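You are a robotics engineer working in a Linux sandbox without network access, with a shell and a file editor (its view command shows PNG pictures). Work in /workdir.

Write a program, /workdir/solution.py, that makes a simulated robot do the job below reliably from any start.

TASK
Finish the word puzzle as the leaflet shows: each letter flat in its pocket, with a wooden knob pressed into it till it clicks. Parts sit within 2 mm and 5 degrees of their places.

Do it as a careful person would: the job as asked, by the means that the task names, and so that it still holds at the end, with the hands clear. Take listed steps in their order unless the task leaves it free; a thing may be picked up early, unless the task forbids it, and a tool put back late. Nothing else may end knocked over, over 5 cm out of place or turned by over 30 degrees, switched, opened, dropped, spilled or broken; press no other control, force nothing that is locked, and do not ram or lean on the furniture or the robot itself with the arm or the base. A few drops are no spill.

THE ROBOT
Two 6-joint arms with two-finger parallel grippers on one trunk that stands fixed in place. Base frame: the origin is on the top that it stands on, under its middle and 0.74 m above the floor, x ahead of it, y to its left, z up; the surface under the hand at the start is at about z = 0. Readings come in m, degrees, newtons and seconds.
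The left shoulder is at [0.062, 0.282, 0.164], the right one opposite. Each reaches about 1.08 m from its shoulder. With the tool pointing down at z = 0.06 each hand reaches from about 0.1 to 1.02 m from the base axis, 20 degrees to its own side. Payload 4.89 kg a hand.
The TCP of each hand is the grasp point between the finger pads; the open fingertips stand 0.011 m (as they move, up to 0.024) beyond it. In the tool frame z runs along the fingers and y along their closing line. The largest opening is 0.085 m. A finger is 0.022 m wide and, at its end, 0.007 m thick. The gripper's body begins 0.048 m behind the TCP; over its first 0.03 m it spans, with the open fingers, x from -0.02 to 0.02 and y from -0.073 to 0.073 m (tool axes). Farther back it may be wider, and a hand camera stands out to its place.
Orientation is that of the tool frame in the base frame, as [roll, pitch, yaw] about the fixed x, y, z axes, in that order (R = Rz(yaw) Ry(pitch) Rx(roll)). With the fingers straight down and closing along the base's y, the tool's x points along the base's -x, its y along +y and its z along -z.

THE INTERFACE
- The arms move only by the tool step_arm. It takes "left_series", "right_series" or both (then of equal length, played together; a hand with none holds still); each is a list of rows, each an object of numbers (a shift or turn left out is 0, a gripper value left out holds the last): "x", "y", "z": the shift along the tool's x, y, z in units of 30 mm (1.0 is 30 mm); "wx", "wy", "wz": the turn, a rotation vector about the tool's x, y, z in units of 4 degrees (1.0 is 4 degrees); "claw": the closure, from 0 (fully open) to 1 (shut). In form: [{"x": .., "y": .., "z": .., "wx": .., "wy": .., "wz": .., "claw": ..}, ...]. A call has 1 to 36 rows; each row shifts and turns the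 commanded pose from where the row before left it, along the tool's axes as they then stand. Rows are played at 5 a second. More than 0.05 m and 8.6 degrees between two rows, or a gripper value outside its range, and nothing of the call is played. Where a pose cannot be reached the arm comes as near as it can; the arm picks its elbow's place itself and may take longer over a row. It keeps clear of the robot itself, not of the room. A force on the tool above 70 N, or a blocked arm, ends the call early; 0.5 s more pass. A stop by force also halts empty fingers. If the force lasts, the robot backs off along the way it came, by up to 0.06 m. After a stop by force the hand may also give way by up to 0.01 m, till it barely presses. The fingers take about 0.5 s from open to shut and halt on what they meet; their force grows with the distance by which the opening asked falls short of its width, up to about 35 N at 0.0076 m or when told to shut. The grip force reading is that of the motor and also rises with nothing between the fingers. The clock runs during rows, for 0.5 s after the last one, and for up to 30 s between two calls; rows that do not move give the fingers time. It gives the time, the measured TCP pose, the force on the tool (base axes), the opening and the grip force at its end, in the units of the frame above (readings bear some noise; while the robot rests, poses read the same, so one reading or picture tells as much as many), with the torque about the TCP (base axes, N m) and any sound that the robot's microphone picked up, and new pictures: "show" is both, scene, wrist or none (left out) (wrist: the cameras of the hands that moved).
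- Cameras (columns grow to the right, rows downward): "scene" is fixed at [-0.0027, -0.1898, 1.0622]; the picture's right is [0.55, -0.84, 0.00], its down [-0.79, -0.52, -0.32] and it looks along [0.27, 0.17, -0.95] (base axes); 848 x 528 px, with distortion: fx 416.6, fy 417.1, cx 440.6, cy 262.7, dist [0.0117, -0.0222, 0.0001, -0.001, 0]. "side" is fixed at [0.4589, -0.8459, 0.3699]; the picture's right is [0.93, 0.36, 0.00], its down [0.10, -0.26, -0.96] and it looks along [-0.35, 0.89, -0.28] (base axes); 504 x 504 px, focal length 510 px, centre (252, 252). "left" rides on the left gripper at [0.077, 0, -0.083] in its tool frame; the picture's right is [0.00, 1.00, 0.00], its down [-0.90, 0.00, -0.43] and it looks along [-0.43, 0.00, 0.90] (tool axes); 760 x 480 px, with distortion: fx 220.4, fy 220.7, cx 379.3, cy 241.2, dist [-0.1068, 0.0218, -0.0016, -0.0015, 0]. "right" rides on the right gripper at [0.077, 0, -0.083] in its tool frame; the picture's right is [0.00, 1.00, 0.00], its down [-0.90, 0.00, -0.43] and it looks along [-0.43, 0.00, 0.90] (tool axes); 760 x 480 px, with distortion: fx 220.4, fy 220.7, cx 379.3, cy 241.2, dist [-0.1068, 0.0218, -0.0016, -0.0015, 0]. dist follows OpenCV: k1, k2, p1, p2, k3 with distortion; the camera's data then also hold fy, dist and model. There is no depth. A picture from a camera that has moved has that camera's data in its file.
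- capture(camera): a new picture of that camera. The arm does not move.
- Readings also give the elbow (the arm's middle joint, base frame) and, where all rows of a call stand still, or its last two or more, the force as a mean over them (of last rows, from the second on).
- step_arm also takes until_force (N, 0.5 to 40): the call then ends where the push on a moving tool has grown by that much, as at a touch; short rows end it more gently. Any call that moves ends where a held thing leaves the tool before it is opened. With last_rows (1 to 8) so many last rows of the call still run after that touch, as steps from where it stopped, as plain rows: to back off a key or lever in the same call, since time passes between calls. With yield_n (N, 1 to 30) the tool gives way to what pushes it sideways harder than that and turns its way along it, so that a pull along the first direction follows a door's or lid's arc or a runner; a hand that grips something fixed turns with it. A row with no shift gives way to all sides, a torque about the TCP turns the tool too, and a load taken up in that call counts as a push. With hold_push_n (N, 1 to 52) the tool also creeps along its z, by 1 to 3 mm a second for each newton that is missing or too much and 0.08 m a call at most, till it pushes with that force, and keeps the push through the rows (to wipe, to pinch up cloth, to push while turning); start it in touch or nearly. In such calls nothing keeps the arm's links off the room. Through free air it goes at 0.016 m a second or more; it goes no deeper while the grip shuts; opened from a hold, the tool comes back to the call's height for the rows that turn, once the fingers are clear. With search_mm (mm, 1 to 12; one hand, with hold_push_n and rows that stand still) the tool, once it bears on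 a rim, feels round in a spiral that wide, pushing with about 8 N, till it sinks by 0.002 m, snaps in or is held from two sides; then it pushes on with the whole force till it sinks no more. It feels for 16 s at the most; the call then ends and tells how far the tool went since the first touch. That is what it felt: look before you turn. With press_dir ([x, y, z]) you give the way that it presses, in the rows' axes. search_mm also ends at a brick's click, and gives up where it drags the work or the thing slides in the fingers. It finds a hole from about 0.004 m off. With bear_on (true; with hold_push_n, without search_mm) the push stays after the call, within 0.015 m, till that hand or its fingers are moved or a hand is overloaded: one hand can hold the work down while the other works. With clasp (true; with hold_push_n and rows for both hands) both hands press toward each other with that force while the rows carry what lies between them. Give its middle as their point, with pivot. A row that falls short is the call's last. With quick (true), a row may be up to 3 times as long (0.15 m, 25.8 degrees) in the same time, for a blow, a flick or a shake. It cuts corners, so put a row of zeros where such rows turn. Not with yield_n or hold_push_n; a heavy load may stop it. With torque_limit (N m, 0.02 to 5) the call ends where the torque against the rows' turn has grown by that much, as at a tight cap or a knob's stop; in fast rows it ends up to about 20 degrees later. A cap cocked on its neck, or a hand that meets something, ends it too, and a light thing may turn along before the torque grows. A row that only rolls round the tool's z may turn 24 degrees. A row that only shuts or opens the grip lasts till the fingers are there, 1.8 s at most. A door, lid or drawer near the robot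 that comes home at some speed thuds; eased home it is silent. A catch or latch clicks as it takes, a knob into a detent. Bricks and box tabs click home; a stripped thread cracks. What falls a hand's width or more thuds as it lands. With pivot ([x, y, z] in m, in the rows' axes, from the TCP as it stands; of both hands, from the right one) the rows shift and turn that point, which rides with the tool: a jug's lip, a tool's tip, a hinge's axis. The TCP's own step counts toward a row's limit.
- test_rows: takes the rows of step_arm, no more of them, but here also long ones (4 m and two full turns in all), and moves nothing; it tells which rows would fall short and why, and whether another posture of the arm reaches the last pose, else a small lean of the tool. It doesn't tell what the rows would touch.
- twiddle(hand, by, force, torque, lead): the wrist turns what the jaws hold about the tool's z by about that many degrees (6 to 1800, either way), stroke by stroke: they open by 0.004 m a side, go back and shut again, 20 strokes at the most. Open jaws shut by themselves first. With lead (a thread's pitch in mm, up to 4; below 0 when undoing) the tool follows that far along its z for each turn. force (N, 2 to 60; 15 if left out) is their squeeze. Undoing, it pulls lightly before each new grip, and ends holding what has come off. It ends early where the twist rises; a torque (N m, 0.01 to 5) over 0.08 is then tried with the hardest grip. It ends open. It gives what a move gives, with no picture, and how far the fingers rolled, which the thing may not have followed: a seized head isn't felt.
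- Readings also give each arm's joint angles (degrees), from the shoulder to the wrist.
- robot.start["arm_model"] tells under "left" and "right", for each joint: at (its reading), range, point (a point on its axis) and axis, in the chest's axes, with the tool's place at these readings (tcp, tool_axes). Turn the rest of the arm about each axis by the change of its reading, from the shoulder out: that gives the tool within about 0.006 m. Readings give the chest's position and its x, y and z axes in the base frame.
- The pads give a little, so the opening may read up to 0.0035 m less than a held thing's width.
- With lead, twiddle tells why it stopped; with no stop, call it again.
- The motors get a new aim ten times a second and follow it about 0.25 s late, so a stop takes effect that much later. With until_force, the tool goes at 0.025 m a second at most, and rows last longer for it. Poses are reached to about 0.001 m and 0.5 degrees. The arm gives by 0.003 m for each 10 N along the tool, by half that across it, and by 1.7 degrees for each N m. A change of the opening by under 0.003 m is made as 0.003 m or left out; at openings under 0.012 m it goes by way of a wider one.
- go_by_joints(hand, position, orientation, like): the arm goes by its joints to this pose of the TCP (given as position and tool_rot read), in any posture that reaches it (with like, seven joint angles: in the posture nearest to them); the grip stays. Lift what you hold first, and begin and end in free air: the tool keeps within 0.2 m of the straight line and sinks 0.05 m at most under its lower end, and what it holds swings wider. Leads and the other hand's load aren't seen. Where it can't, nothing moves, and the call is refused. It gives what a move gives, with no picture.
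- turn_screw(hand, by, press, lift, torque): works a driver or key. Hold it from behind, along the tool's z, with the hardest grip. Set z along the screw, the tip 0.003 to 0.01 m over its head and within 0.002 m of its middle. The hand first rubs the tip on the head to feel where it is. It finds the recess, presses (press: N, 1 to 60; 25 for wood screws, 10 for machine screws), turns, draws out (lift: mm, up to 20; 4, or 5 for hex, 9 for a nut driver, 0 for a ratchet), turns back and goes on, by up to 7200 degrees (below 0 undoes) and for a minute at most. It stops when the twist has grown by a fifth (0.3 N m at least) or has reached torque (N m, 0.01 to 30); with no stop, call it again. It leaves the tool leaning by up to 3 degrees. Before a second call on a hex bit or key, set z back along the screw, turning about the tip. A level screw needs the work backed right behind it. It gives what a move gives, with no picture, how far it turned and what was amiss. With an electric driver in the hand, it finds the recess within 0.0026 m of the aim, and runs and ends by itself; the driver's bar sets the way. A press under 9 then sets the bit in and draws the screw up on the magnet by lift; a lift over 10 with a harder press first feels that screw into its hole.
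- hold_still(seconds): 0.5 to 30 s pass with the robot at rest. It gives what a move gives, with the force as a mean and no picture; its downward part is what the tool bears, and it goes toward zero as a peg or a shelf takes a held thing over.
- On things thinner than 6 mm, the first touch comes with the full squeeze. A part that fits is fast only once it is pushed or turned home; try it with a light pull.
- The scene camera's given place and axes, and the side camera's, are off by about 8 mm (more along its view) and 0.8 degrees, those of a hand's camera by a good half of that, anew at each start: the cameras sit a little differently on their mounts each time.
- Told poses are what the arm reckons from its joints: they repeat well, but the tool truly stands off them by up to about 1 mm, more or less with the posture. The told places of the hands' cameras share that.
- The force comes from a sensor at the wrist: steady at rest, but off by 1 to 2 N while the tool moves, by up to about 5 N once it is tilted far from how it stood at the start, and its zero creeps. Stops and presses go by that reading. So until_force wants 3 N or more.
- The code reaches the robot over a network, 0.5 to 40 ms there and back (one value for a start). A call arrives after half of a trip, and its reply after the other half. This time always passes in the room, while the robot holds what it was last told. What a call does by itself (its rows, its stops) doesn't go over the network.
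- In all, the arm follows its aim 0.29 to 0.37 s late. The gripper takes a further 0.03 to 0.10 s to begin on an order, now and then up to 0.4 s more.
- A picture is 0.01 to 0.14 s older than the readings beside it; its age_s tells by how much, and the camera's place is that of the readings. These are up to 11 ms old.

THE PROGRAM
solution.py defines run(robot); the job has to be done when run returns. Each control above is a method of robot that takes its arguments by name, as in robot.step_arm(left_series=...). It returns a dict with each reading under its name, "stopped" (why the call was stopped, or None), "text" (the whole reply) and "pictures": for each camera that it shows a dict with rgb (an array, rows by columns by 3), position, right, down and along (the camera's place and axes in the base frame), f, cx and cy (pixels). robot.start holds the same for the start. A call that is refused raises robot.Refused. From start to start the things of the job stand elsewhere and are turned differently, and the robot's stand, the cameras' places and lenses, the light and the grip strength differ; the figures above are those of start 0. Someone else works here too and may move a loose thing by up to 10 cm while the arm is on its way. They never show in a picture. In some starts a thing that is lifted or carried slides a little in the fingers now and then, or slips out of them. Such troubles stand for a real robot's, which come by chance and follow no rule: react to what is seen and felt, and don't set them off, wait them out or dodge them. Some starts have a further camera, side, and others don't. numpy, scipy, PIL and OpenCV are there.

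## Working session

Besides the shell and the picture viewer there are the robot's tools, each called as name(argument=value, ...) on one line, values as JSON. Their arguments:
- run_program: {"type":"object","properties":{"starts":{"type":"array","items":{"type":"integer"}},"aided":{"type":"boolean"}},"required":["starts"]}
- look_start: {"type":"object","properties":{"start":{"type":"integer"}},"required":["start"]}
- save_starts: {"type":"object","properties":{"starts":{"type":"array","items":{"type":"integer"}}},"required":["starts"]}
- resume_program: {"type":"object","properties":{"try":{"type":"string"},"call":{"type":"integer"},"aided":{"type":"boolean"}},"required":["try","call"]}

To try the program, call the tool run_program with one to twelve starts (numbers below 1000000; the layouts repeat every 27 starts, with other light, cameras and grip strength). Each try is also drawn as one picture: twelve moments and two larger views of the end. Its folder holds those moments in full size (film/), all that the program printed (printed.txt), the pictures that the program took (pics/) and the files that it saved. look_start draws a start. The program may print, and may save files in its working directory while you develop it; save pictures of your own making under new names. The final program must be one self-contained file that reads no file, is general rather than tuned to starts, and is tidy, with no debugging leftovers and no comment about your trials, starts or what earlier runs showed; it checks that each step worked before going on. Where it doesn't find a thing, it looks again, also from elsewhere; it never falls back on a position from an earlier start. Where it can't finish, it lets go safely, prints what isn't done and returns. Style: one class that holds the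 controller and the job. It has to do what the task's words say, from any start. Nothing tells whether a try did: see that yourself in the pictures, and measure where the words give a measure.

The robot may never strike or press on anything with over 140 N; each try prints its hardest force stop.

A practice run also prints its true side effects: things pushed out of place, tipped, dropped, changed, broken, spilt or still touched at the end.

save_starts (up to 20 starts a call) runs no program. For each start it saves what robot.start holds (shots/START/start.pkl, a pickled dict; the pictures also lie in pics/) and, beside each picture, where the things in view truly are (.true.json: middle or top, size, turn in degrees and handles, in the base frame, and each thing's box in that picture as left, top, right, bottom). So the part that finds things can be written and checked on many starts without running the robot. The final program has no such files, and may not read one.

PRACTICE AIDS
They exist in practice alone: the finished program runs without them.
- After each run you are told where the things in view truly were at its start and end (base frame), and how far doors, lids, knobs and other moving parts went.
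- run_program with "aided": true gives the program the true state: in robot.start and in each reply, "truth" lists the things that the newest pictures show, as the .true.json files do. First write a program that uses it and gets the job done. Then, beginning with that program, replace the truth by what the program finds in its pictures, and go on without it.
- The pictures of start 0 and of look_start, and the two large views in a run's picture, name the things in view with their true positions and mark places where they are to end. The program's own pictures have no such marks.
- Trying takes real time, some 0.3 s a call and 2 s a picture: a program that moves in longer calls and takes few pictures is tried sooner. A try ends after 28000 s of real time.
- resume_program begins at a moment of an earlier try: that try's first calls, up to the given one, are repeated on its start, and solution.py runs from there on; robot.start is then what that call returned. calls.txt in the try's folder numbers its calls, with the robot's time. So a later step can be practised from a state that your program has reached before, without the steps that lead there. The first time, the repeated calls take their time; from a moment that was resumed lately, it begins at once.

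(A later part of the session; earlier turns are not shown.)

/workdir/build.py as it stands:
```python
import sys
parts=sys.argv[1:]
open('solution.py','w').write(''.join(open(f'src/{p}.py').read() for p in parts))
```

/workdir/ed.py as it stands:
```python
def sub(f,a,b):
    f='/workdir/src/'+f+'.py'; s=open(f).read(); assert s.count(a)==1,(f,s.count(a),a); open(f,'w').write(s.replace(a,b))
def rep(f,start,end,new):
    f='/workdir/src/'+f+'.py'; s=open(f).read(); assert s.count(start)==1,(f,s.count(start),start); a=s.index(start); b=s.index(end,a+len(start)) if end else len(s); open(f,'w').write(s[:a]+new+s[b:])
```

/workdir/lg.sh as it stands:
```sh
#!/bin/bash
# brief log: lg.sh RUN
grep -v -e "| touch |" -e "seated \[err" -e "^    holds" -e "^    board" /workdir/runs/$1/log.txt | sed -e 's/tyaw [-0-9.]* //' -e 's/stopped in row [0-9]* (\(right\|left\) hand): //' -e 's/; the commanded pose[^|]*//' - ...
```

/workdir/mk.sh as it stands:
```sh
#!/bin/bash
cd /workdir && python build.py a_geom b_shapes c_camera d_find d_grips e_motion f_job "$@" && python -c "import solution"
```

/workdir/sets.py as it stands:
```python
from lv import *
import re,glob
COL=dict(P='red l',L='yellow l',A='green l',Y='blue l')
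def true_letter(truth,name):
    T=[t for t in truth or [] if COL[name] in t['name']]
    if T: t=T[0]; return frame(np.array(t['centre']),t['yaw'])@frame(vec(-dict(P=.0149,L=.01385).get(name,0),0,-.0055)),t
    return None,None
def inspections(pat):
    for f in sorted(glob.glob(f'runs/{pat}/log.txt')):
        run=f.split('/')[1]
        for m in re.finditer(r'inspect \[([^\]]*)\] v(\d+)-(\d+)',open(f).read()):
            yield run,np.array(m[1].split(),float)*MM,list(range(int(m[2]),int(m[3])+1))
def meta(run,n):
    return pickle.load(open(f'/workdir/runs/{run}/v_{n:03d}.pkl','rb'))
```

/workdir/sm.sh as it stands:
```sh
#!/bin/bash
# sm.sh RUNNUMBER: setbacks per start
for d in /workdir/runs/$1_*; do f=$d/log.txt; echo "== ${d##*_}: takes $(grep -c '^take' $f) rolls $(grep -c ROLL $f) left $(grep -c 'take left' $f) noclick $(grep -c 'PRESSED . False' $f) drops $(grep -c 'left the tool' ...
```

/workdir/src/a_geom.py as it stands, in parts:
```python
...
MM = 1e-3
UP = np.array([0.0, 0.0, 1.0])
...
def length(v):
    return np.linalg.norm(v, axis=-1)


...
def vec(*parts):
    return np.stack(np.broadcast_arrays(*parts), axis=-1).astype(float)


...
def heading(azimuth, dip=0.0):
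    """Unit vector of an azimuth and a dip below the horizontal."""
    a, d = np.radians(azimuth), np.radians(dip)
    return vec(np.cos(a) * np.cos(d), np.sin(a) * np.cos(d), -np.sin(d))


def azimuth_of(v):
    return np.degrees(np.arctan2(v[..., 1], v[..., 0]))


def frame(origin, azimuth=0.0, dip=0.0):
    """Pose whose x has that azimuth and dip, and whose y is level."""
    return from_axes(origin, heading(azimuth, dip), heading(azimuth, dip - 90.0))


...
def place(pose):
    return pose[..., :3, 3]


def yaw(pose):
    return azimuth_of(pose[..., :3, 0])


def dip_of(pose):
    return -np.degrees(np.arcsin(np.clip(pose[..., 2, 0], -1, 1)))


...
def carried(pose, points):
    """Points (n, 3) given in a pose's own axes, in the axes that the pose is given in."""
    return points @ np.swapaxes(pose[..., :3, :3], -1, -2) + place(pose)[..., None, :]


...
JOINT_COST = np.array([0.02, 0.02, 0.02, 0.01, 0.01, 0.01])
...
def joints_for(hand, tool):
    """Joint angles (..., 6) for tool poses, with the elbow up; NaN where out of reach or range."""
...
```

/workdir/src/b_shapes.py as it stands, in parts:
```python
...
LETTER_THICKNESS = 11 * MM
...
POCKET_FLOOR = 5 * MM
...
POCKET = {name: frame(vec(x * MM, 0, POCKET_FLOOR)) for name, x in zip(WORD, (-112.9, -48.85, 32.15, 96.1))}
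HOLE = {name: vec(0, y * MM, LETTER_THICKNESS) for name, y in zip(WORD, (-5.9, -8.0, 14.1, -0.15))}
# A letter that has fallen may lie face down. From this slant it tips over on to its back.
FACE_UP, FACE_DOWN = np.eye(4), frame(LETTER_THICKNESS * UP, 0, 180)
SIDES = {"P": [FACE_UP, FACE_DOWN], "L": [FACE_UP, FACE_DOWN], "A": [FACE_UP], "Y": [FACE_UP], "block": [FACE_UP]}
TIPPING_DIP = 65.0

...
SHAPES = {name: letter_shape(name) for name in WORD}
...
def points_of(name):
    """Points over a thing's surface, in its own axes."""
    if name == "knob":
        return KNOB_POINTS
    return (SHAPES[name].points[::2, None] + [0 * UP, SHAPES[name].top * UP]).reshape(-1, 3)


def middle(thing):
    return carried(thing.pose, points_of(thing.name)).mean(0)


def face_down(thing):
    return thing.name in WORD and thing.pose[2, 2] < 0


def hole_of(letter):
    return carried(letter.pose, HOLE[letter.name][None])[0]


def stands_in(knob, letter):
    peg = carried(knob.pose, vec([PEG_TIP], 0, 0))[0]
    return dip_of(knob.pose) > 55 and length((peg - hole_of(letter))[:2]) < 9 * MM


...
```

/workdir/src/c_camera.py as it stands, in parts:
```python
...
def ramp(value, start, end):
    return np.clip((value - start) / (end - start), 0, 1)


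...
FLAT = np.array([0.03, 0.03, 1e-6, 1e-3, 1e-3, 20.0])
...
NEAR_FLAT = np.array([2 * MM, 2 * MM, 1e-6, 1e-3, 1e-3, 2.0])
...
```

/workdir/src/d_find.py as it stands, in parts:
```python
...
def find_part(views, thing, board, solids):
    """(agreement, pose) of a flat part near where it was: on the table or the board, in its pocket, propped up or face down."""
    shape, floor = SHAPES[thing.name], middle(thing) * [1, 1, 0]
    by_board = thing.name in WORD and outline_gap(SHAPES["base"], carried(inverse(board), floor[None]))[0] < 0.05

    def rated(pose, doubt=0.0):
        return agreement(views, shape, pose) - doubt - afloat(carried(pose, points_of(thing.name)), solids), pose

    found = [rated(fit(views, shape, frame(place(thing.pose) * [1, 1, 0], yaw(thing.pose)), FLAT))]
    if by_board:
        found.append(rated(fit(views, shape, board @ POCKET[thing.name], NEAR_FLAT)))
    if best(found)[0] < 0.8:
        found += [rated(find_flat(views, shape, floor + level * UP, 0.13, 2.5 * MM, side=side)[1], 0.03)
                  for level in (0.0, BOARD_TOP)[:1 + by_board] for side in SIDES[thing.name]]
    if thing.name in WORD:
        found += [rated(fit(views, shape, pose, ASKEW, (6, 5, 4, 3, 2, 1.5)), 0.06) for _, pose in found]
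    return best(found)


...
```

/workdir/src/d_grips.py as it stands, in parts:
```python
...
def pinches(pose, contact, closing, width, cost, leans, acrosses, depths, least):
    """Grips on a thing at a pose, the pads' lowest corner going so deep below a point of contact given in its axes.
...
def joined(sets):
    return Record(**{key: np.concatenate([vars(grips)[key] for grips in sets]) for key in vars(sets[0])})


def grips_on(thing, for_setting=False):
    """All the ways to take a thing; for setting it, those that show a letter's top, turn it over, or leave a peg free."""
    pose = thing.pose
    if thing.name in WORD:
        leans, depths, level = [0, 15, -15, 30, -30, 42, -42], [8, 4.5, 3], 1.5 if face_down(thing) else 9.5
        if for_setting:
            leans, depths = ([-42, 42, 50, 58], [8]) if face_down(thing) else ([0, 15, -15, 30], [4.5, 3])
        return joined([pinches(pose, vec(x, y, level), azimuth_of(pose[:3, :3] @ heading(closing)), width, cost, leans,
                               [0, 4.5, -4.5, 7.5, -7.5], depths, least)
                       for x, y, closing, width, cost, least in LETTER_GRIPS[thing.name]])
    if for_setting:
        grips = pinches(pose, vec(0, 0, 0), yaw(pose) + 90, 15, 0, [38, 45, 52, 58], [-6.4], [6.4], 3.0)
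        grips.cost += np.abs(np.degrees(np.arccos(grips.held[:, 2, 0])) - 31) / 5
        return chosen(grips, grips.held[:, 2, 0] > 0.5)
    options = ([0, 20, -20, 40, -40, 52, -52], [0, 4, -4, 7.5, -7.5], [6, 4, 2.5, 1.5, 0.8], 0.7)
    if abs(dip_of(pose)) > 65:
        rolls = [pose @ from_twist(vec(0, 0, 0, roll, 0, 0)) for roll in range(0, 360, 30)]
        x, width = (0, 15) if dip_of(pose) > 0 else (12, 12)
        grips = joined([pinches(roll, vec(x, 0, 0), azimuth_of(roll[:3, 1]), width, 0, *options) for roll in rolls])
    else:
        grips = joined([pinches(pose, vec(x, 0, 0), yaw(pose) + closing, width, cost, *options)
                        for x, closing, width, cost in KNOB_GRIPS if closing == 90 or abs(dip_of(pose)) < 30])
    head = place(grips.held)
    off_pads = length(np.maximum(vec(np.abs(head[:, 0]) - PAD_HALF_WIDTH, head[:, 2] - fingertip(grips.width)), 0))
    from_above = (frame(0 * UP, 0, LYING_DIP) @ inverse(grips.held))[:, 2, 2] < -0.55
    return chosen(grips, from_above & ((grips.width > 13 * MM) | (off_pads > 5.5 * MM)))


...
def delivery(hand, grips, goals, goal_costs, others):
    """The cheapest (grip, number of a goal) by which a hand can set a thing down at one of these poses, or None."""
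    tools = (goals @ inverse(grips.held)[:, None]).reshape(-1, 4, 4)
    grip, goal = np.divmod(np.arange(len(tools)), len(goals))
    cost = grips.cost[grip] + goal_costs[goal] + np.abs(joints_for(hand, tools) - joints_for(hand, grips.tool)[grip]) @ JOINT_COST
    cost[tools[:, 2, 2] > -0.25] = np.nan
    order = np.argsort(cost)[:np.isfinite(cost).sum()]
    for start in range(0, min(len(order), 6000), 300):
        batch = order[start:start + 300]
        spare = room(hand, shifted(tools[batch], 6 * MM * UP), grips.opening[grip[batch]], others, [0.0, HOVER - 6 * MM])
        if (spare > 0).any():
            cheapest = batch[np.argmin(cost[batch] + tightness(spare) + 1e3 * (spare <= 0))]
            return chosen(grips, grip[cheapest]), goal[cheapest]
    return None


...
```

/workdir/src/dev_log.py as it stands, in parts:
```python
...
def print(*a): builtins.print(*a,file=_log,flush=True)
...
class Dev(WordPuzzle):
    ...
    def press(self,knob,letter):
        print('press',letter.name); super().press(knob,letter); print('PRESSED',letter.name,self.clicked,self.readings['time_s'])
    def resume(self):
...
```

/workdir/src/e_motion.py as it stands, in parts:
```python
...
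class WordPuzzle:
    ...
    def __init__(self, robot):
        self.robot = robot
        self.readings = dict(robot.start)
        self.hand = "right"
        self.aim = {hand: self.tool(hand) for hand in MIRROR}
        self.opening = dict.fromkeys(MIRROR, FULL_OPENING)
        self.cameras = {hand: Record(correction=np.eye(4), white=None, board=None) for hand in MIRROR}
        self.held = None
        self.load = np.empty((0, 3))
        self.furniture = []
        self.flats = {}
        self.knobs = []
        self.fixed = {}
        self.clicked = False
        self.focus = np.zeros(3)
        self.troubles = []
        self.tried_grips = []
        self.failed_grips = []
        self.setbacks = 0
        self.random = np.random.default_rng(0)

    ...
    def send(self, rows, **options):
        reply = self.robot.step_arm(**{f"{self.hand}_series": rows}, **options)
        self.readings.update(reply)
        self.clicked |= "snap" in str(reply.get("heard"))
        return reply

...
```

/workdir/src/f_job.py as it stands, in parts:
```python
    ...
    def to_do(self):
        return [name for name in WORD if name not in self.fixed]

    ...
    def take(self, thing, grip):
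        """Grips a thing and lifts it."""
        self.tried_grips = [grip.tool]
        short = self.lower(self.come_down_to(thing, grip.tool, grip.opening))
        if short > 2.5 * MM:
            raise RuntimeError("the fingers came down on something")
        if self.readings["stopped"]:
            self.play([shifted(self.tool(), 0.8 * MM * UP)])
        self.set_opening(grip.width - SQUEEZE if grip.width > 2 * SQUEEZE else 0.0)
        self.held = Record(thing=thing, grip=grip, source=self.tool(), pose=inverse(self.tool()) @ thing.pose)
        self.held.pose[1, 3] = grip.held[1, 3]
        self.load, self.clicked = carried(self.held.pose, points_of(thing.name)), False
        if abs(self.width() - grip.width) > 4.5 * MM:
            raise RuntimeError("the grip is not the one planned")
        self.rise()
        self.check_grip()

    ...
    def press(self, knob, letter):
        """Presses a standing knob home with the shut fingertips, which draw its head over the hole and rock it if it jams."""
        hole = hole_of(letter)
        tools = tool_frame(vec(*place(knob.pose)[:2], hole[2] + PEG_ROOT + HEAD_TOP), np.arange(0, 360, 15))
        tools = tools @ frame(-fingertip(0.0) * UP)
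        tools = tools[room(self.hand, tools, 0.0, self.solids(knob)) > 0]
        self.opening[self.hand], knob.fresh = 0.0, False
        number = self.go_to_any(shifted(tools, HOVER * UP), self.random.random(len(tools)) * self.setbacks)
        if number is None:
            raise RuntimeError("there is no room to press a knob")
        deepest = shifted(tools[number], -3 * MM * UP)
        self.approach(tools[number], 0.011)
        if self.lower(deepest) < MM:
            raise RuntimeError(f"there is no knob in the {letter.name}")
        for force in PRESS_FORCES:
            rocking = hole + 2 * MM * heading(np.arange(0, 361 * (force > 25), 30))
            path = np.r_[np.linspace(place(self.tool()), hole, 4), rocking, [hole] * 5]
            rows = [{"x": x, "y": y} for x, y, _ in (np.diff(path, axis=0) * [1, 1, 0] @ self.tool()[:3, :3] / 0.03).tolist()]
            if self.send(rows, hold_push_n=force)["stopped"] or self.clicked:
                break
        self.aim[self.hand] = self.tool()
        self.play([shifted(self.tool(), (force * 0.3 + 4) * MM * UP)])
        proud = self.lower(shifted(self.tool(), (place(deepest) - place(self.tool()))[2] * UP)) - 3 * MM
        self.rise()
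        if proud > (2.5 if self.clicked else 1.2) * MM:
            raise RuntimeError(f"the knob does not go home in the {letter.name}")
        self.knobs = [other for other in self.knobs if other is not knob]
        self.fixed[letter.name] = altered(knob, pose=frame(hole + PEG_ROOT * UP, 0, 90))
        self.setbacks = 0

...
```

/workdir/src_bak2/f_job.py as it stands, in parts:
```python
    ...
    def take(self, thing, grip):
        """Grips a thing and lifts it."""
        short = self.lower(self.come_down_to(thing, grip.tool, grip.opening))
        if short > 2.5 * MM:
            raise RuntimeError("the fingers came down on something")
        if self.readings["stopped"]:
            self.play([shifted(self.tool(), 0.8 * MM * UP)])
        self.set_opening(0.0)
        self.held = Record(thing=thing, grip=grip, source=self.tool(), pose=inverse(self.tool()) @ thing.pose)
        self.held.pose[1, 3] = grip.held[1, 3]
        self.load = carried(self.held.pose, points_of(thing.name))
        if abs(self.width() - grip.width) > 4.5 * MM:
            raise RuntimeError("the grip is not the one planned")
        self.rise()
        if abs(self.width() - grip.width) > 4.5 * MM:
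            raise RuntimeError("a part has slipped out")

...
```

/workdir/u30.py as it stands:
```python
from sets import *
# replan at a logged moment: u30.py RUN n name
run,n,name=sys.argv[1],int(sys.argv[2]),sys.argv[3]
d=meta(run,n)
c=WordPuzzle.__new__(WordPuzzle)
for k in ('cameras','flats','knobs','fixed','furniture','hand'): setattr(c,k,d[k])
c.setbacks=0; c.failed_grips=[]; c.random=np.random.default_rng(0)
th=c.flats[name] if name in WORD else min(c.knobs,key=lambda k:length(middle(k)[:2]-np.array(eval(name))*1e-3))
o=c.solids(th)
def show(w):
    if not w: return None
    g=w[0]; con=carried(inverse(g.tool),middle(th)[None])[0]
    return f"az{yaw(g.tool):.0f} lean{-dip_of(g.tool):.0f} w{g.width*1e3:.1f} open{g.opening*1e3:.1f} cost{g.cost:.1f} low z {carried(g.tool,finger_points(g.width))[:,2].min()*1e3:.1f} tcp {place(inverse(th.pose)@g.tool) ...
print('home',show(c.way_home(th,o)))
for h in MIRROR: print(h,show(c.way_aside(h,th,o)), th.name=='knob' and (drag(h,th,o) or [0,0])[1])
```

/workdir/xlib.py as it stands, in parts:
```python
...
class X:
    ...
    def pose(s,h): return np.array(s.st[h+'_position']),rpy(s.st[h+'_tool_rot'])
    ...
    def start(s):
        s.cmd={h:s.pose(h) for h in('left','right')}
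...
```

View /workdir/v/a.png

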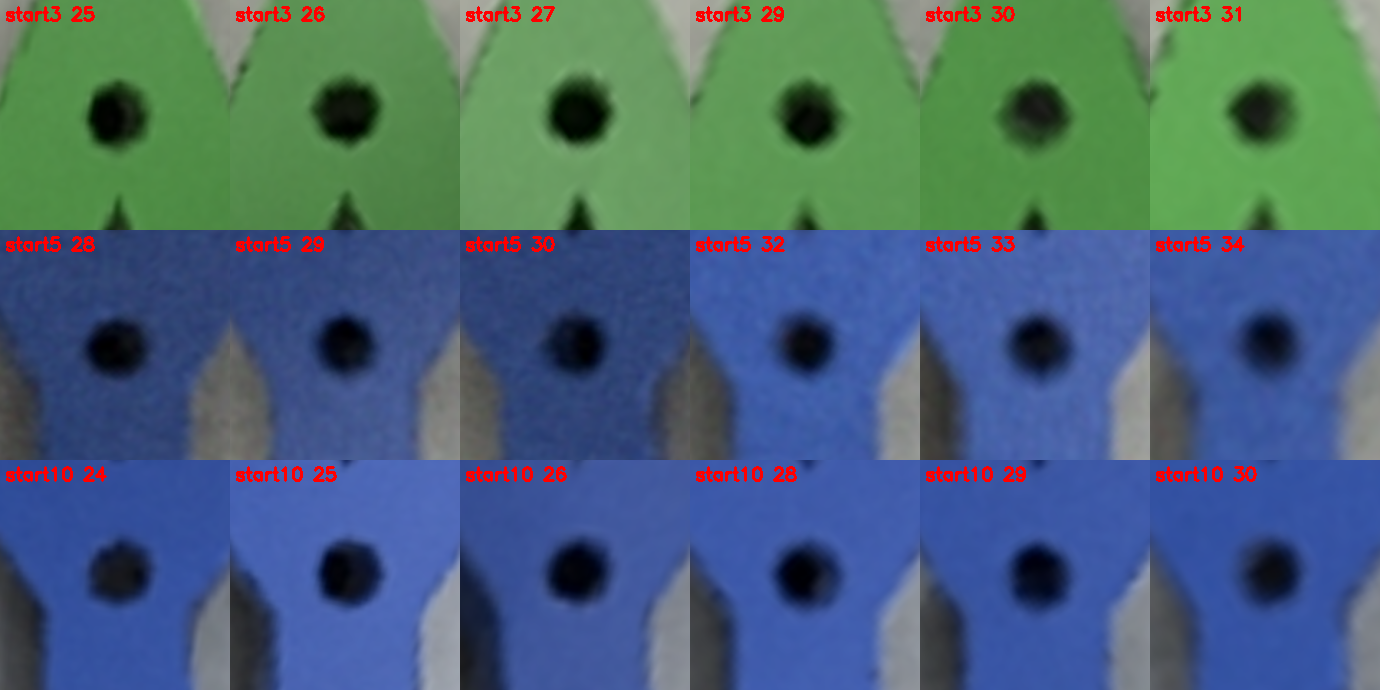

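```bash
cd /workdir && ./lg.sh 027_start3 170 | grep -B7 "flip setback" | head -30; echo; grep -h "snap" runs/02*/log.txt | grep -v "hold_push_n=\(14\|19\|24\|28\|35\|42\|50\)" | head; ./sm.sh 027
```

```text
inspect [ 359. -172.4 5.5] v32-34 t190.8
 A(217.4,299.1,-0.0 y88.7 d-0.0 r-0.0) [err [ 2.4 0.1 -0.5] tilt 180]
 Y(364.7,-173.0,-0.0 y81.9 d0.0 r-0.0) [err [ 1.7 -0. -0.5] tilt 0]
take right Y(364.7,-173.0,-0.0 y81.9 d0.0 r-0.0) az172 lean-42 w51.2 open63.2 cost5.2 v35
 <come 0.97> lower short 0.7 take
 ASTRAY [ 3.2 -0.1 5.5 -0.3 -1.2 5.2] [ 47.1 34.1 149.8 217.3 158.1 -120.2]
 travel failed [ 48.6 35.6 149.7 218.3 159.6 -124.7]
flip setback the arm did not get where it was going
 lower short 0.9 recover
inspect [ 360.3 -173.6 6.4] v36-38 t229.9
 Y(366.2,-173.8,0.0 y81.4 d-0.0 r-0.0) [err [ 1.2 0.2 -0.5] tilt 0]
take right Y(366.2,-173.8,0.0 y81.4 d-0.0 r-0.0) az171 lean-42 w51.2 open63.2 cost5.2 v39
 <come 0.97> lower short 0.0 take
 ASTRAY [ 80.4 5.6 -19.6 -0.9 -4. 12.2] [ 46.4 7.5 150.5 188.5 155.4 -110.9]
 travel failed [ 48.6 35.6 149.7 218.3 159.6 -124.7]
flip setback the arm did not get where it was going
 lower short 0.2 recover
inspect [ 359.7 -174.3 5.7] v40-42 t267.3
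 Y(365.9,-174.4,-0.0 y81.5 d-0.0 r-0.0) [err [ 1.9 -0.4 -0.5] tilt 0]
take right Y(365.9,-174.4,-0.0 y81.5 d-0.0 r-0.0) az172 lean-42 w51.2 open63.2 cost5.2 v43
 <come 0.97> lower short 0.3 take
 ASTRAY [ 2.5 -7.8 0.9 0.5 -1.4 4.3] [ 48.1 33.5 149.2 215.8 157.9 -120.6]
 travel failed [ 48.6 35.6 149.7 218.3 159.6 -124.7]
flip setback the arm did not get where it was going

    send hold_push_n=27 |  | snap [209.2 108.8  61.7] w0.0 [ 0.4  1.2 26. ]
    send hold_push_n=20 |  | snap [231.2  27.5  62. ] w0.0 [-0.2 -3.  19.3]
    send hold_push_n=20 |  | snap [215.2 -35.9  61.7] w0.0 [-1.4 -0.2 19.1]
    send hold_push_n=20 |  | snap [260.6 324.8  62.4] w0.0 [-2.2 -1.1 19.2]
    send hold_push_n=20 |  | snap [258.8 258.4  62. ] w0.0 [ 0.1  0.5 18.1]
    send hold_push_n=20 |  | snap [256.  259.6  61.3] w0.0 [-0.2 -2.5 18.8]
    send hold_push_n=20 |  | snap [263.7 113.5  61.4] w0.0 [-0.7 -2.  18.1]
    send hold_push_n=20 |  | snap [215.4  11.8  62. ] w0.0 [-1.5  0.1 18.5]
    send hold_push_n=20 |  | snap [206.5 110.6  61.8] w0.0 [ 0.5 -1.2 18.2]
    send hold_push_n=27 |  | snap [214.8 -33.8  61.5] w0.0 [ 1.1 -0.3 26.6]
== start10: takes 16 rolls 0 left 0 noclick 1 drops 0 scans 1 tf 0 pecks 8 lay 4
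      3  L: the fingers came down on something.
== start3: takes 19 rolls 0 left 0 noclick 1 drops 0 scans 1 tf 3 pecks 8 lay 4
== start5: takes 16 rolls 0 left 0 noclick 1 drops 0 scans 1 tf 0 pecks 9 lay 4
== start9: takes 12 rolls 0 left 0 noclick 0 drops 0 scans 1 tf 0 pecks 8 lay 4
```

```bash
cd /workdir && ./lg.sh 027_start10 170 | grep -B6 -A5 "Setback" | head -50; grep -h "^take" runs/020_start10/log.txt | head -5
```

```text
 lower short 2.0 press
PRESSED P True 331.9
inspect [280.9 564.1 5.5] v55-57 t344.5
 L(288.6,569.4,-0.0 y-98.2 d0.0 r0.0) [err [-0.4 -0.3 -0.5] tilt 0]
take right L(288.6,569.4,-0.0 y-98.2 d0.0 r0.0) az82 lean30 w15.5 open27.5 cost9.0 v58
 <come 0.99> lower short 5.8 take
Setback at the L: the fingers came down on something.
inspect [280.6 564. 5.5] v59-61 t361.6
 L(288.5,569.5,-0.0 y-98.1 d0.0 r0.0) [err [-0.5 -0.2 -0.5] tilt 0]
take right L(288.5,569.5,-0.0 y-98.1 d0.0 r0.0) az82 lean30 w15.5 open27.5 cost13.0 v62
 <come 1.00> lower short 6.1 take
Setback at the L: the fingers came down on something.
inspect [280.6 564.1 5.5] v63-65 t378.9
 L(288.5,569.4,-0.0 y-98.3 d0.0 r0.0) [err [-0.5 -0.4 -0.5] tilt 0]
take right L(288.5,569.4,-0.0 y-98.3 d0.0 r0.0) az82 lean30 w15.5 open27.5 cost18.3 v66
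 <come 1.00> lower short 6.3 take
Setback at the L: the fingers came down on something.
inspect [280.9 563.9 5.5] v67-69 t395.7
 L(288.8,569.1,-0.0 y-98.0 d0.0 r0.0) [err [-0.2 -0.6 -0.5] tilt 0]
take right L(288.8,569.1,-0.0 y-98.0 d0.0 r0.0) az-98 lean-42 w65.0 open77.0 cost6.9 v70
 <come 0.97> lower short -0.5 take
 lower short 4.1 set_down
take right P(111.4,89.2,-0.0 y-67.4 d0.0 r0.0) az23 lean0 w45.3 open57.3 cost0.4 v14
take right knob(430.0,163.8,8.1 y143.8 d6.5) az144 lean45 w15.0 open27.0 cost9.1 v22
take right L(288.8,568.8,-0.0 y-98.1 d-0.0 r0.0) az-98 lean-30 w65.0 open77.0 cost4.4 v30
take right L(296.4,574.7,-0.0 y-92.5 d0.0 r0.0) az88 lean30 w65.0 open77.0 cost4.4 v34
take right L(303.9,580.2,-0.0 y-85.6 d0.0 r0.0) az94 lean42 w65.0 open77.0 cost7.2 v38
```

```bash
cd /workdir && grep -h -B1 "^PRESSED . True" runs/02[2357]*/log.txt | grep "lower short" | awk '{print $3}' | sort -n | awk '{a[NR]=$1} END{print NR,a[1],a[2],a[int(NR/2)],a[NR-1],a[NR]}'
python - <<'E'
from ed import *
rep('b_shapes','''# A letter that has fallen may lie''','''TIPPING_DIP = 65.0''','''# A letter that has fallen may lie face down, which shows only in a lopsided one. From this dip it tips over.
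FACE_UP, FACE_DOWN = np.eye(4), frame(LETTER_THICKNESS * UP, 0, 180)
LOPSIDED = "PL"
''')
sub('b_shapes','''def hole_of(letter):
    return carried(letter.pose, HOLE[letter.name][None])[0]
''','''def side_of(thing):
    return FACE_DOWN if face_down(thing) else FACE_UP


def hole_of(letter):
    return carried(letter.pose @ side_of(letter), HOLE[letter.name][None])[0]
''')
sub('b_shapes','''    return dip_of(knob.pose) > 55 and length((peg - hole_of(letter))[:2]) < 9 * MM''','''    return dip_of(knob.pose) > 55 and length((peg - hole_of(letter))[:2]) < 9 * MM and not face_down(letter)''')
sub('d_find','''    shape, floor = SHAPES[thing.name], middle(thing) * [1, 1, 0]
''','''    shape, floor, side = SHAPES[thing.name], middle(thing) * [1, 1, 0], side_of(thing)
    sides = (FACE_UP, FACE_DOWN) if thing.name in LOPSIDED else (side,)
''')
sub('d_find','''frame(place(thing.pose) * [1, 1, 0], yaw(thing.pose)), FLAT))]''','''frame(place(thing.pose) * [1, 1, 0], yaw(thing.pose @ side)) @ side, FLAT))]''')
sub('d_find','''board @ POCKET[thing.name], NEAR_FLAT)))''','''board @ POCKET[thing.name] @ side, NEAR_FLAT)))''')
sub('d_find','''for side in SIDES[thing.name]]''','''for side in sides]''')
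sub('d_grips','''    cost = grips.cost[grip] + goal_costs[goal] + np.abs(joints_for(hand, tools) - joints_for(hand, grips.tool)[grip]) @ JOINT_COST
    cost[tools[:, 2, 2] > -0.25] = np.nan
''','''    start, end = joints_for(hand, grips.tool)[grip], joints_for(hand, tools)
    straight_wrist = ramp(np.abs(start[:, 4] - 90), 50, 70) + ramp(np.abs(end[:, 4] - 90), 50, 70)
    cost = grips.cost[grip] + goal_costs[goal] + np.abs(end - start) @ JOINT_COST + 8 * straight_wrist
    cost[tools[:, 2, 2] > -0.25] = np.nan
''')
sub('d_grips','''    for start in range(0, min(len(order), 6000), 300):
        batch = order[start:start + 300]
''','''    for first in range(0, min(len(order), 6000), 300):
        batch = order[first:first + 300]
''')
sub('e_motion','''        self.clicked = False
''','''        self.clicked = set()
''')
sub('e_motion','''        self.clicked |= "snap" in str(reply.get("heard"))
''','''        if "snap" in str(reply.get("heard")):
            self.clicked.update(self.to_do[:1])
''')
sub('f_job','''        self.load, self.clicked = carried(self.held.pose, points_of(thing.name)), False
''','''        self.load = carried(self.held.pose, points_of(thing.name))
''')
sub('f_job','''["stopped"] or self.clicked:''','''["stopped"] or letter.name in self.clicked:''')
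sub('f_job','''        if proud > (2.5 if self.clicked else 1.2) * MM:
            raise RuntimeError(f"the knob does not go home in the {letter.name}")
''','''        clicked = letter.name in self.clicked
        if not (proud < 2.5 * MM if clicked else -2.2 * MM < proud < 1.2 * MM):
            raise RuntimeError(f"the knob does not go home in the {letter.name}")
        if not clicked and letter.name not in LOPSIDED:
            letter.pose, letter.seated = letter.pose @ FACE_DOWN, False
            raise RuntimeError(f"the knob sinks in without a click, so the {letter.name} lies face down")
''')
sub('dev_log','''print('PRESSED',letter.name,self.clicked,''','''print('PRESSED',letter.name,letter.name in self.clicked,''')
E
./mk.sh dev_log; ./lg.sh 027_start3 120 | grep -B3 "^press A"; ./lg.sh 027_start10 120 | grep -B3 "^press Y"
```

```text
144 1.7 1.7 2.4 3.4 3.5
 send hold_push_n=8 | | [236.2 46.6 43.3] w14.4 [0.7 2.3 7.4]
inspect [213.1 28.5 10.5] v105-107 t753.1
 knob(232.0,29.1,33.4 y-10.3 d84.6) [err [ 1.9 -0.1 0.4] tilt 0]
press A
 send hold_push_n=8 | | [269.6 130.5 47.7] w14.4 [-0.7 -0.5 6.5]
inspect [269.6 114.3 10.5] v116-118 t757.8
 knob(265.2,114.0,33.7 y-171.6 d86.6) [err [-1.3 -1.1 0.7] tilt 0]
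press Y
```

```bash
cd /workdir && python xp.py 027_start3 107
```

```text
resume at call 475
```

resume_program(try="027_start3", call=475, aided=true)

```text
start 3: the program ran to its end; ended at 965 s after 148 calls; force stops 0; side effects: none; picture: runs/028_start3/film.png
truly, at the start (base frame, m): red letter middle [0.257, -0.151, 0.006], turned -160.0 degrees; yellow letter middle [0.08, 0.091, 0.006], turned 55.0 degrees; green letter middle [0.277, 0.281, 0.006], turned 115.0 degrees; blue letter middle [0.363, -0.173, 0.006], turned 82.0 degrees; wooden knob middle [0.405, 0.19, 0.006], turned 147.0 degrees; wooden knob middle [0.166, -0.187, 0.006], turned -50.0 degrees; wooden knob middle [0.408, 0.036, 0.006], turned 40.0 degrees; wooden knob middle [0.331, 0.214, 0.006], turned -31.0 degrees; leaflet middle [0.585, 0.008, 0.133], turned -98.0 degrees; brown supply box middle [0.57, 0.58, 0.05], turned -85.0 degrees; white supply box middle [0.3, 0.56, 0.028], turned -87.0 degrees; knob block middle [0.375, 0.063, 0.009], turned -85.0 degrees; white supply box middle [0.56, -0.47, 0.05], turned -92.0 degrees
truly, at the end (base frame, m): red letter middle [0.216, 0.159, 0.011], turned -91.0 degrees; yellow letter middle [0.216, 0.096, 0.011], turned -91.0 degrees; green letter middle [0.216, 0.029, 0.011], turned 90.0 degrees; blue letter middle [0.363, -0.173, 0.006], turned 81.0 degrees; wooden knob middle [0.259, -0.191, 0.006], turned 50.0 degrees; wooden knob middle [0.21, 0.174, 0.024], turned -77.0 degrees; wooden knob middle [0.408, 0.036, 0.006], turned 40.0 degrees; wooden knob middle [0.208, 0.11, 0.024], turned 17.0 degrees; puzzle board middle [0.216, 0.061, 0.006], turned -90.0 degrees; knob block middle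 [0.375, 0.063, 0.009], turned -85.0 degrees; leaflet middle [0.585, 0.008, 0.133], turned -98.0 degrees
CRASH                        ~~~~~~~~^^
  File "solution.py", line 1774, in resume
    self.take_turn=take_turn; self.work()
                              ~~~~~~~~~^^
  File "solution.py", line 1690, in work
    raise RuntimeError("there were too many setbacks")
RuntimeError: there were too many setbacks

done PL t 964.8 pics 166
```

```bash
cd /workdir && ./lg.sh 028_start3 170 | head -50
```

```text
inspect [213.1 28.5 10.5] v108-110 t757.6
 knob(231.9,29.0,33.8 y-60.8 d84.8) [err [ 1.3 -0.7 0.8] tilt 0]
press A
 lower short 2.9 press
 send hold_push_n=8 | | [231.8 28.9 62.2] w0.0 [-0.3 -2.3 7.4]
 send hold_push_n=14 | | [232. 29.2 62.1] w0.0 [-1.2 -3.6 13.9]
 send hold_push_n=19 | | [232.2 29.5 61.9] w0.0 [-2. -4.7 18.6]
 send hold_push_n=24 | | [232.4 29.8 61.9] w0.0 [-4. -5. 24.1]
 send hold_push_n=28 | | [232.4 29.5 61.7] w0.0 [-4.4 -3.9 28.1]
 send hold_push_n=35 | | [232.5 29.8 61.6] w0.0 [-4.8 -4.3 35.6]
 send hold_push_n=42 | | [232.4 29.7 61.6] w0.0 [-4.8 -4.4 41.7]
 send hold_push_n=50 | | [232.4 29.7 61.5] w0.0 [-4.2 -4.5 49.8]
 ASTRAY [-1.7 -0.3 18.2 0.2 -0.2 -0. ] [ 52.8 11.1 124. 135.8 90.1 158.1]
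 lower short 2.9 press
Setback at the A: the knob sinks in without a click, so the A lies face down.
inspect [232.2 28.4 25.8] v111-113 t808.8
 A(218.5,29.5,16.0 y89.9 d0.0 r0.0) [err [ 1.5 0.5 -0.5] tilt 180]
 knob(232.7,29.5,34.2 y42.8 d89.0) [err [1.9 0.6 1.2] tilt 0]
take right knob(232.7,29.5,34.2 y42.8 d89.0) az-60 lean-40 w15.0 open27.0 cost3.6 v114
 <come 0.55> lower short 0.4 take
 lower short 12.6 set_down
inspect [214.1 29.5 10.5] v115-117 t842.7
 A(217.7,29.9,16.0 y89.6 d0.0 r0.0) [err [ 1.7 0.9 -0.5] tilt 180]
Setback at the A: no grip can be had on a part.
inspect [213.3 30. 10.5] v118-120 t849.2
 A(217.8,29.9,16.0 y89.7 d0.0 r0.0) [err [ 1.8 0.9 -0.5] tilt 180]
Setback at the A: no grip can be had on a part.
inspect [213.4 30. 10.5] v121-123 t857.7
 A(217.7,30.0,16.0 y89.7 d0.0 r0.0) [err [ 1.7 1. -0.5] tilt 180]
Setback at the A: no grip can be had on a part.
inspect [213.3 30. 10.5] v124-126 t865.4
 A(217.8,30.0,16.0 y89.5 d0.0 r0.0) [err [ 1.8 1. -0.5] tilt 180]
Setback at the A: no grip can be had on a part.
inspect [213.4 30.1 10.5] v127-129 t872.5
 A(217.7,29.9,16.0 y89.6 d0.0 r0.0) [err [ 1.7 0.9 -0.5] tilt 180]
Setback at the A: no grip can be had on a part.
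inspect [213.4 30. 10.5] v130-132 t881.2
 A(217.6,29.9,16.0 y89.6 d0.0 r0.0) [err [ 1.6 0.9 -0.5] tilt 180]
Setback at the A: no grip can be had on a part.
inspect [213.2 30. 10.5] v133-135 t888.5
 A(217.7,29.7,16.0 y89.6 d0.0 r0.0) [err [ 1.7 0.7 -0.5] tilt 180]
Setback at the A: no grip can be had on a part.
inspect [213.3 29.8 10.5] v136-138 t896.6
 A(217.9,29.6,16.0 y89.6 d0.0 r0.0) [err [ 1.9 0.6 -0.5] tilt 180]
Setback at the A: no grip can be had on a part.
inspect [213.5 29.7 10.5] v139-141 t904.1
 A(217.8,29.6,16.0 y89.6 d0.0 r0.0) [err [ 1.8 0.6 -0.5] tilt 180]
Setback at the A: no grip can be had on a part.
inspect [213.4 29.7 10.5] v142-144 t911.6
 A(217.8,29.7,16.0 y89.5 d0.0 r0.0) [err [ 1.8 0.7 -0.5] tilt 180]
```

```bash
cd /workdir && python - <<'E'
from ed import *
sub('d_grips','''        return joined([pinches(pose, vec(x, y, level), azimuth_of(pose[:3, :3] @ heading(closing)), width, cost, leans,
                               [0, 4.5, -4.5, 7.5, -7.5], depths, least)
''','''        sunk = abs(carried(pose, points_of(thing.name))[:, 2].min() - POCKET_FLOOR) < 2 * MM
        return joined([pinches(pose, vec(x, y, level), azimuth_of(pose[:3, :3] @ heading(closing)), width, cost, leans,
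                               [0, 4.5, -4.5, 7.5, -7.5], depths, 2.5 if sunk else least)
''')
E
python u30.py 028_start3 118 A; python xp.py 028_start3 118; head -3 runs/028_start3/calls.txt; wc -l runs/028_start3/calls.txt
```

```text
home None
right az157 lean0 w53.9 open65.9 cost1.7 low z 11.5 tcp [ -3.14 -17.29 -15.85] False
left az157 lean0 w53.9 open65.9 cost1.7 low z 11.5 tcp [ -3.14 -17.29 -15.85] False
resume at call 528
1 1.7 s step_arm
2 4.8 s step_arm
3 6.2 s step_arm
623 runs/028_start3/calls.txt
```

resume_program(try="028_start3", call=528, aided=true)

```text
start 3: the program ran to its end; ended at 1188 s after 230 calls; force stops 0; side effects: none; picture: runs/029_start3/film.png
truly, at the start (base frame, m): red letter middle [0.257, -0.151, 0.006], turned -160.0 degrees; yellow letter middle [0.08, 0.091, 0.006], turned 55.0 degrees; green letter middle [0.277, 0.281, 0.006], turned 115.0 degrees; blue letter middle [0.363, -0.173, 0.006], turned 82.0 degrees; wooden knob middle [0.405, 0.19, 0.006], turned 147.0 degrees; wooden knob middle [0.166, -0.187, 0.006], turned -50.0 degrees; wooden knob middle [0.408, 0.036, 0.006], turned 40.0 degrees; wooden knob middle [0.331, 0.214, 0.006], turned -31.0 degrees; leaflet middle [0.585, 0.008, 0.133], turned -98.0 degrees; brown supply box middle [0.57, 0.58, 0.05], turned -85.0 degrees; white supply box middle [0.3, 0.56, 0.028], turned -87.0 degrees; knob block middle [0.375, 0.063, 0.009], turned -85.0 degrees; white supply box middle [0.56, -0.47, 0.05], turned -92.0 degrees
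truly, at the end (base frame, m): red letter middle [0.215, 0.159, 0.011], turned -91.0 degrees; yellow letter middle [0.216, 0.096, 0.011], turned -91.0 degrees; green letter middle [0.216, 0.029, 0.011], turned -90.0 degrees; blue letter middle [0.216, -0.035, 0.011], turned -90.0 degrees; wooden knob middle [0.23, 0.029, 0.024], turned -33.0 degrees; wooden knob middle [0.21, 0.174, 0.024], turned -77.0 degrees; wooden knob middle [0.216, -0.035, 0.024], turned -89.0 degrees; wooden knob middle [0.208, 0.11, 0.024], turned 17.0 degrees; puzzle board middle [0.216, 0.061, 0.006], turned -90.0 degrees; knob block middle [0.375, 0.063, 0.009], turned -85.0 degrees; leaflet middle [0.585, 0.008, 0.133], turned -98.0 degrees
done PLAY t 1188.2 pics 167
```

```bash
cd /workdir && ./lg.sh 029_start3 150 | grep -v "^ lower\|hold_push" | head -40; ./mk.sh && wc -l solution.py && awk 'length>130' solution.py | wc -l
```

```text
inspect [213.3 30. 10.5] v119-121 t850.8
 A(217.7,30.0,16.0 y89.7 d0.0 r0.0) [err [ 1.7 1. -0.5] tilt 180]
take right A(217.7,30.0,16.0 y89.7 d0.0 r0.0) az157 lean0 w53.9 open65.9 cost1.7 v122
 <come 1.00> lower short -0.0 take
inspect [350.6 270.2 5.8] v123-125 t878.6
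 A(355.9,270.8,11.0 y90.2 d-0.0 r0.0) [err [ 1.9 0.8 -0.5] tilt 180]
take right A(355.9,270.8,11.0 y90.2 d-0.0 r0.0) az-180 lean-42 w57.2 open69.2 cost5.2 v126
 <come 0.97> lower short 0.0 take
inspect [199.9 300.1 35.5] v127-129 t907.6
 A(221.7,293.9,-0.0 y83.9 d0.0 r-0.0) [err [ 1.7 0.9 -0.5] tilt 0]
take right A(221.7,293.9,-0.0 y83.9 d0.0 r-0.0) az-29 lean0 w53.9 open65.9 cost0.4 v130
 <come 0.98> lower short 0.4 take
 <look 0.99> <look 1.00> in hand v131 w54.0 [ 0.3 1.9 -0. -0.7 0.3 -0.4] A(219.6,29.9,55.1 y-90.3 d0.3 r-0.7) [err [ 1.7 -0.1 -0.4] tilt 0]
 <look 0.98> <look 1.00> in hand v132 w54.0 [ 0.1 1.8 0.1 1.4 -0. -0.1] A(219.3,28.8,54.4 y-90.0 d-0.2 r1.3) [err [ 3.1 -0.2 -1.1] tilt 3]
inspect [214.4 29.8 14.1] v133-135 t952.4
inspect [ 260.7 -180.3 15.2] v136-138 t961.4
 knob(253.3,-185.5,7.6 y-33.4 d6.5) [err [1.8 0.6 0.6] tilt 83]
take right knob(253.3,-185.5,7.6 y-33.4 d6.5) az-33 lean52 w15.0 open27.0 cost3.2 v139
 <come 1.00> lower short -0.6 take
 <look 0.77> <look 0.69> in hand v140 w14.4 [-0.2 0.2 -0. -0. 0. -0. ] knob(230.0,29.7,88.8 y-162.2 d89.6) [err [ 0.9 -0.3 -0.2] tilt 1]
inspect [212.6 29.6 10.5] v141-143 t1004.6
 knob(231.8,29.8,37.8 y5.9 d86.4) [err [2.4 0.9 0.8] tilt 1]
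press A
PRESSED A True 1027.3
inspect [ 359.4 -172.1 5.5] v144-146 t1032.7
 Y(364.7,-172.8,-0.0 y80.7 d0.0 r-0.0) [err [ 1.7 0.2 -0.5] tilt 0]
take right Y(364.7,-172.8,-0.0 y80.7 d0.0 r-0.0) az171 lean0 w15.5 open27.5 cost0.4 v147
 <come 0.99> lower short 1.0 take
 <look 0.94> <look 0.96> in hand v148 w15.6 [-0.5 1.8 -0.1 -0.3 -0.1 0.3] Y(218.6,-33.9,55.5 y-89.9 d0.1 r-0.3) [err [2.7 0.1 0. ] tilt 0]
inspect [222.2 -35.1 10.5] v149-151 t1070.4
inspect [410. 32.5 8.8] v152-154 t1078.0
 knob(412.5,26.9,7.4 y106.3 d6.8) [err [ 2. -0.5 0.4] tilt 83]
take right knob(412.5,26.9,7.4 y106.3 d6.8) az4 lean0 w28.3 open40.3 cost7.1 v155
 <come 1.00> lower short -0.3 take
inspect [ 380.7 -120.7 6. ] v156-158 t1104.8
 knob(380.6,-127.9,7.8 y91.2 d7.3) [err [ 1.5 0. -0.3] tilt 83]
take right knob(380.6,-127.9,7.8 y91.2 d7.3) az91 lean52 w15.0 open27.0 cost3.2 v159
 <come 1.00> lower short 0.4 take
 <look 0.71> <look 0.61> in hand v160 w14.4 [-0.2 0.3 -0. -0. 0. 0.4] knob(215.2,-35.0,89.7 y89.1 d89.8) [err [1.2 0. 0.7] tilt 0]
inspect [221.3 -35.1 10.5] v161-163 t1157.5
1703 solution.py
2
```

```bash
cd /workdir && ./mk.sh dev_log && cp -r src src_bak6
```

```text
(no output)
```

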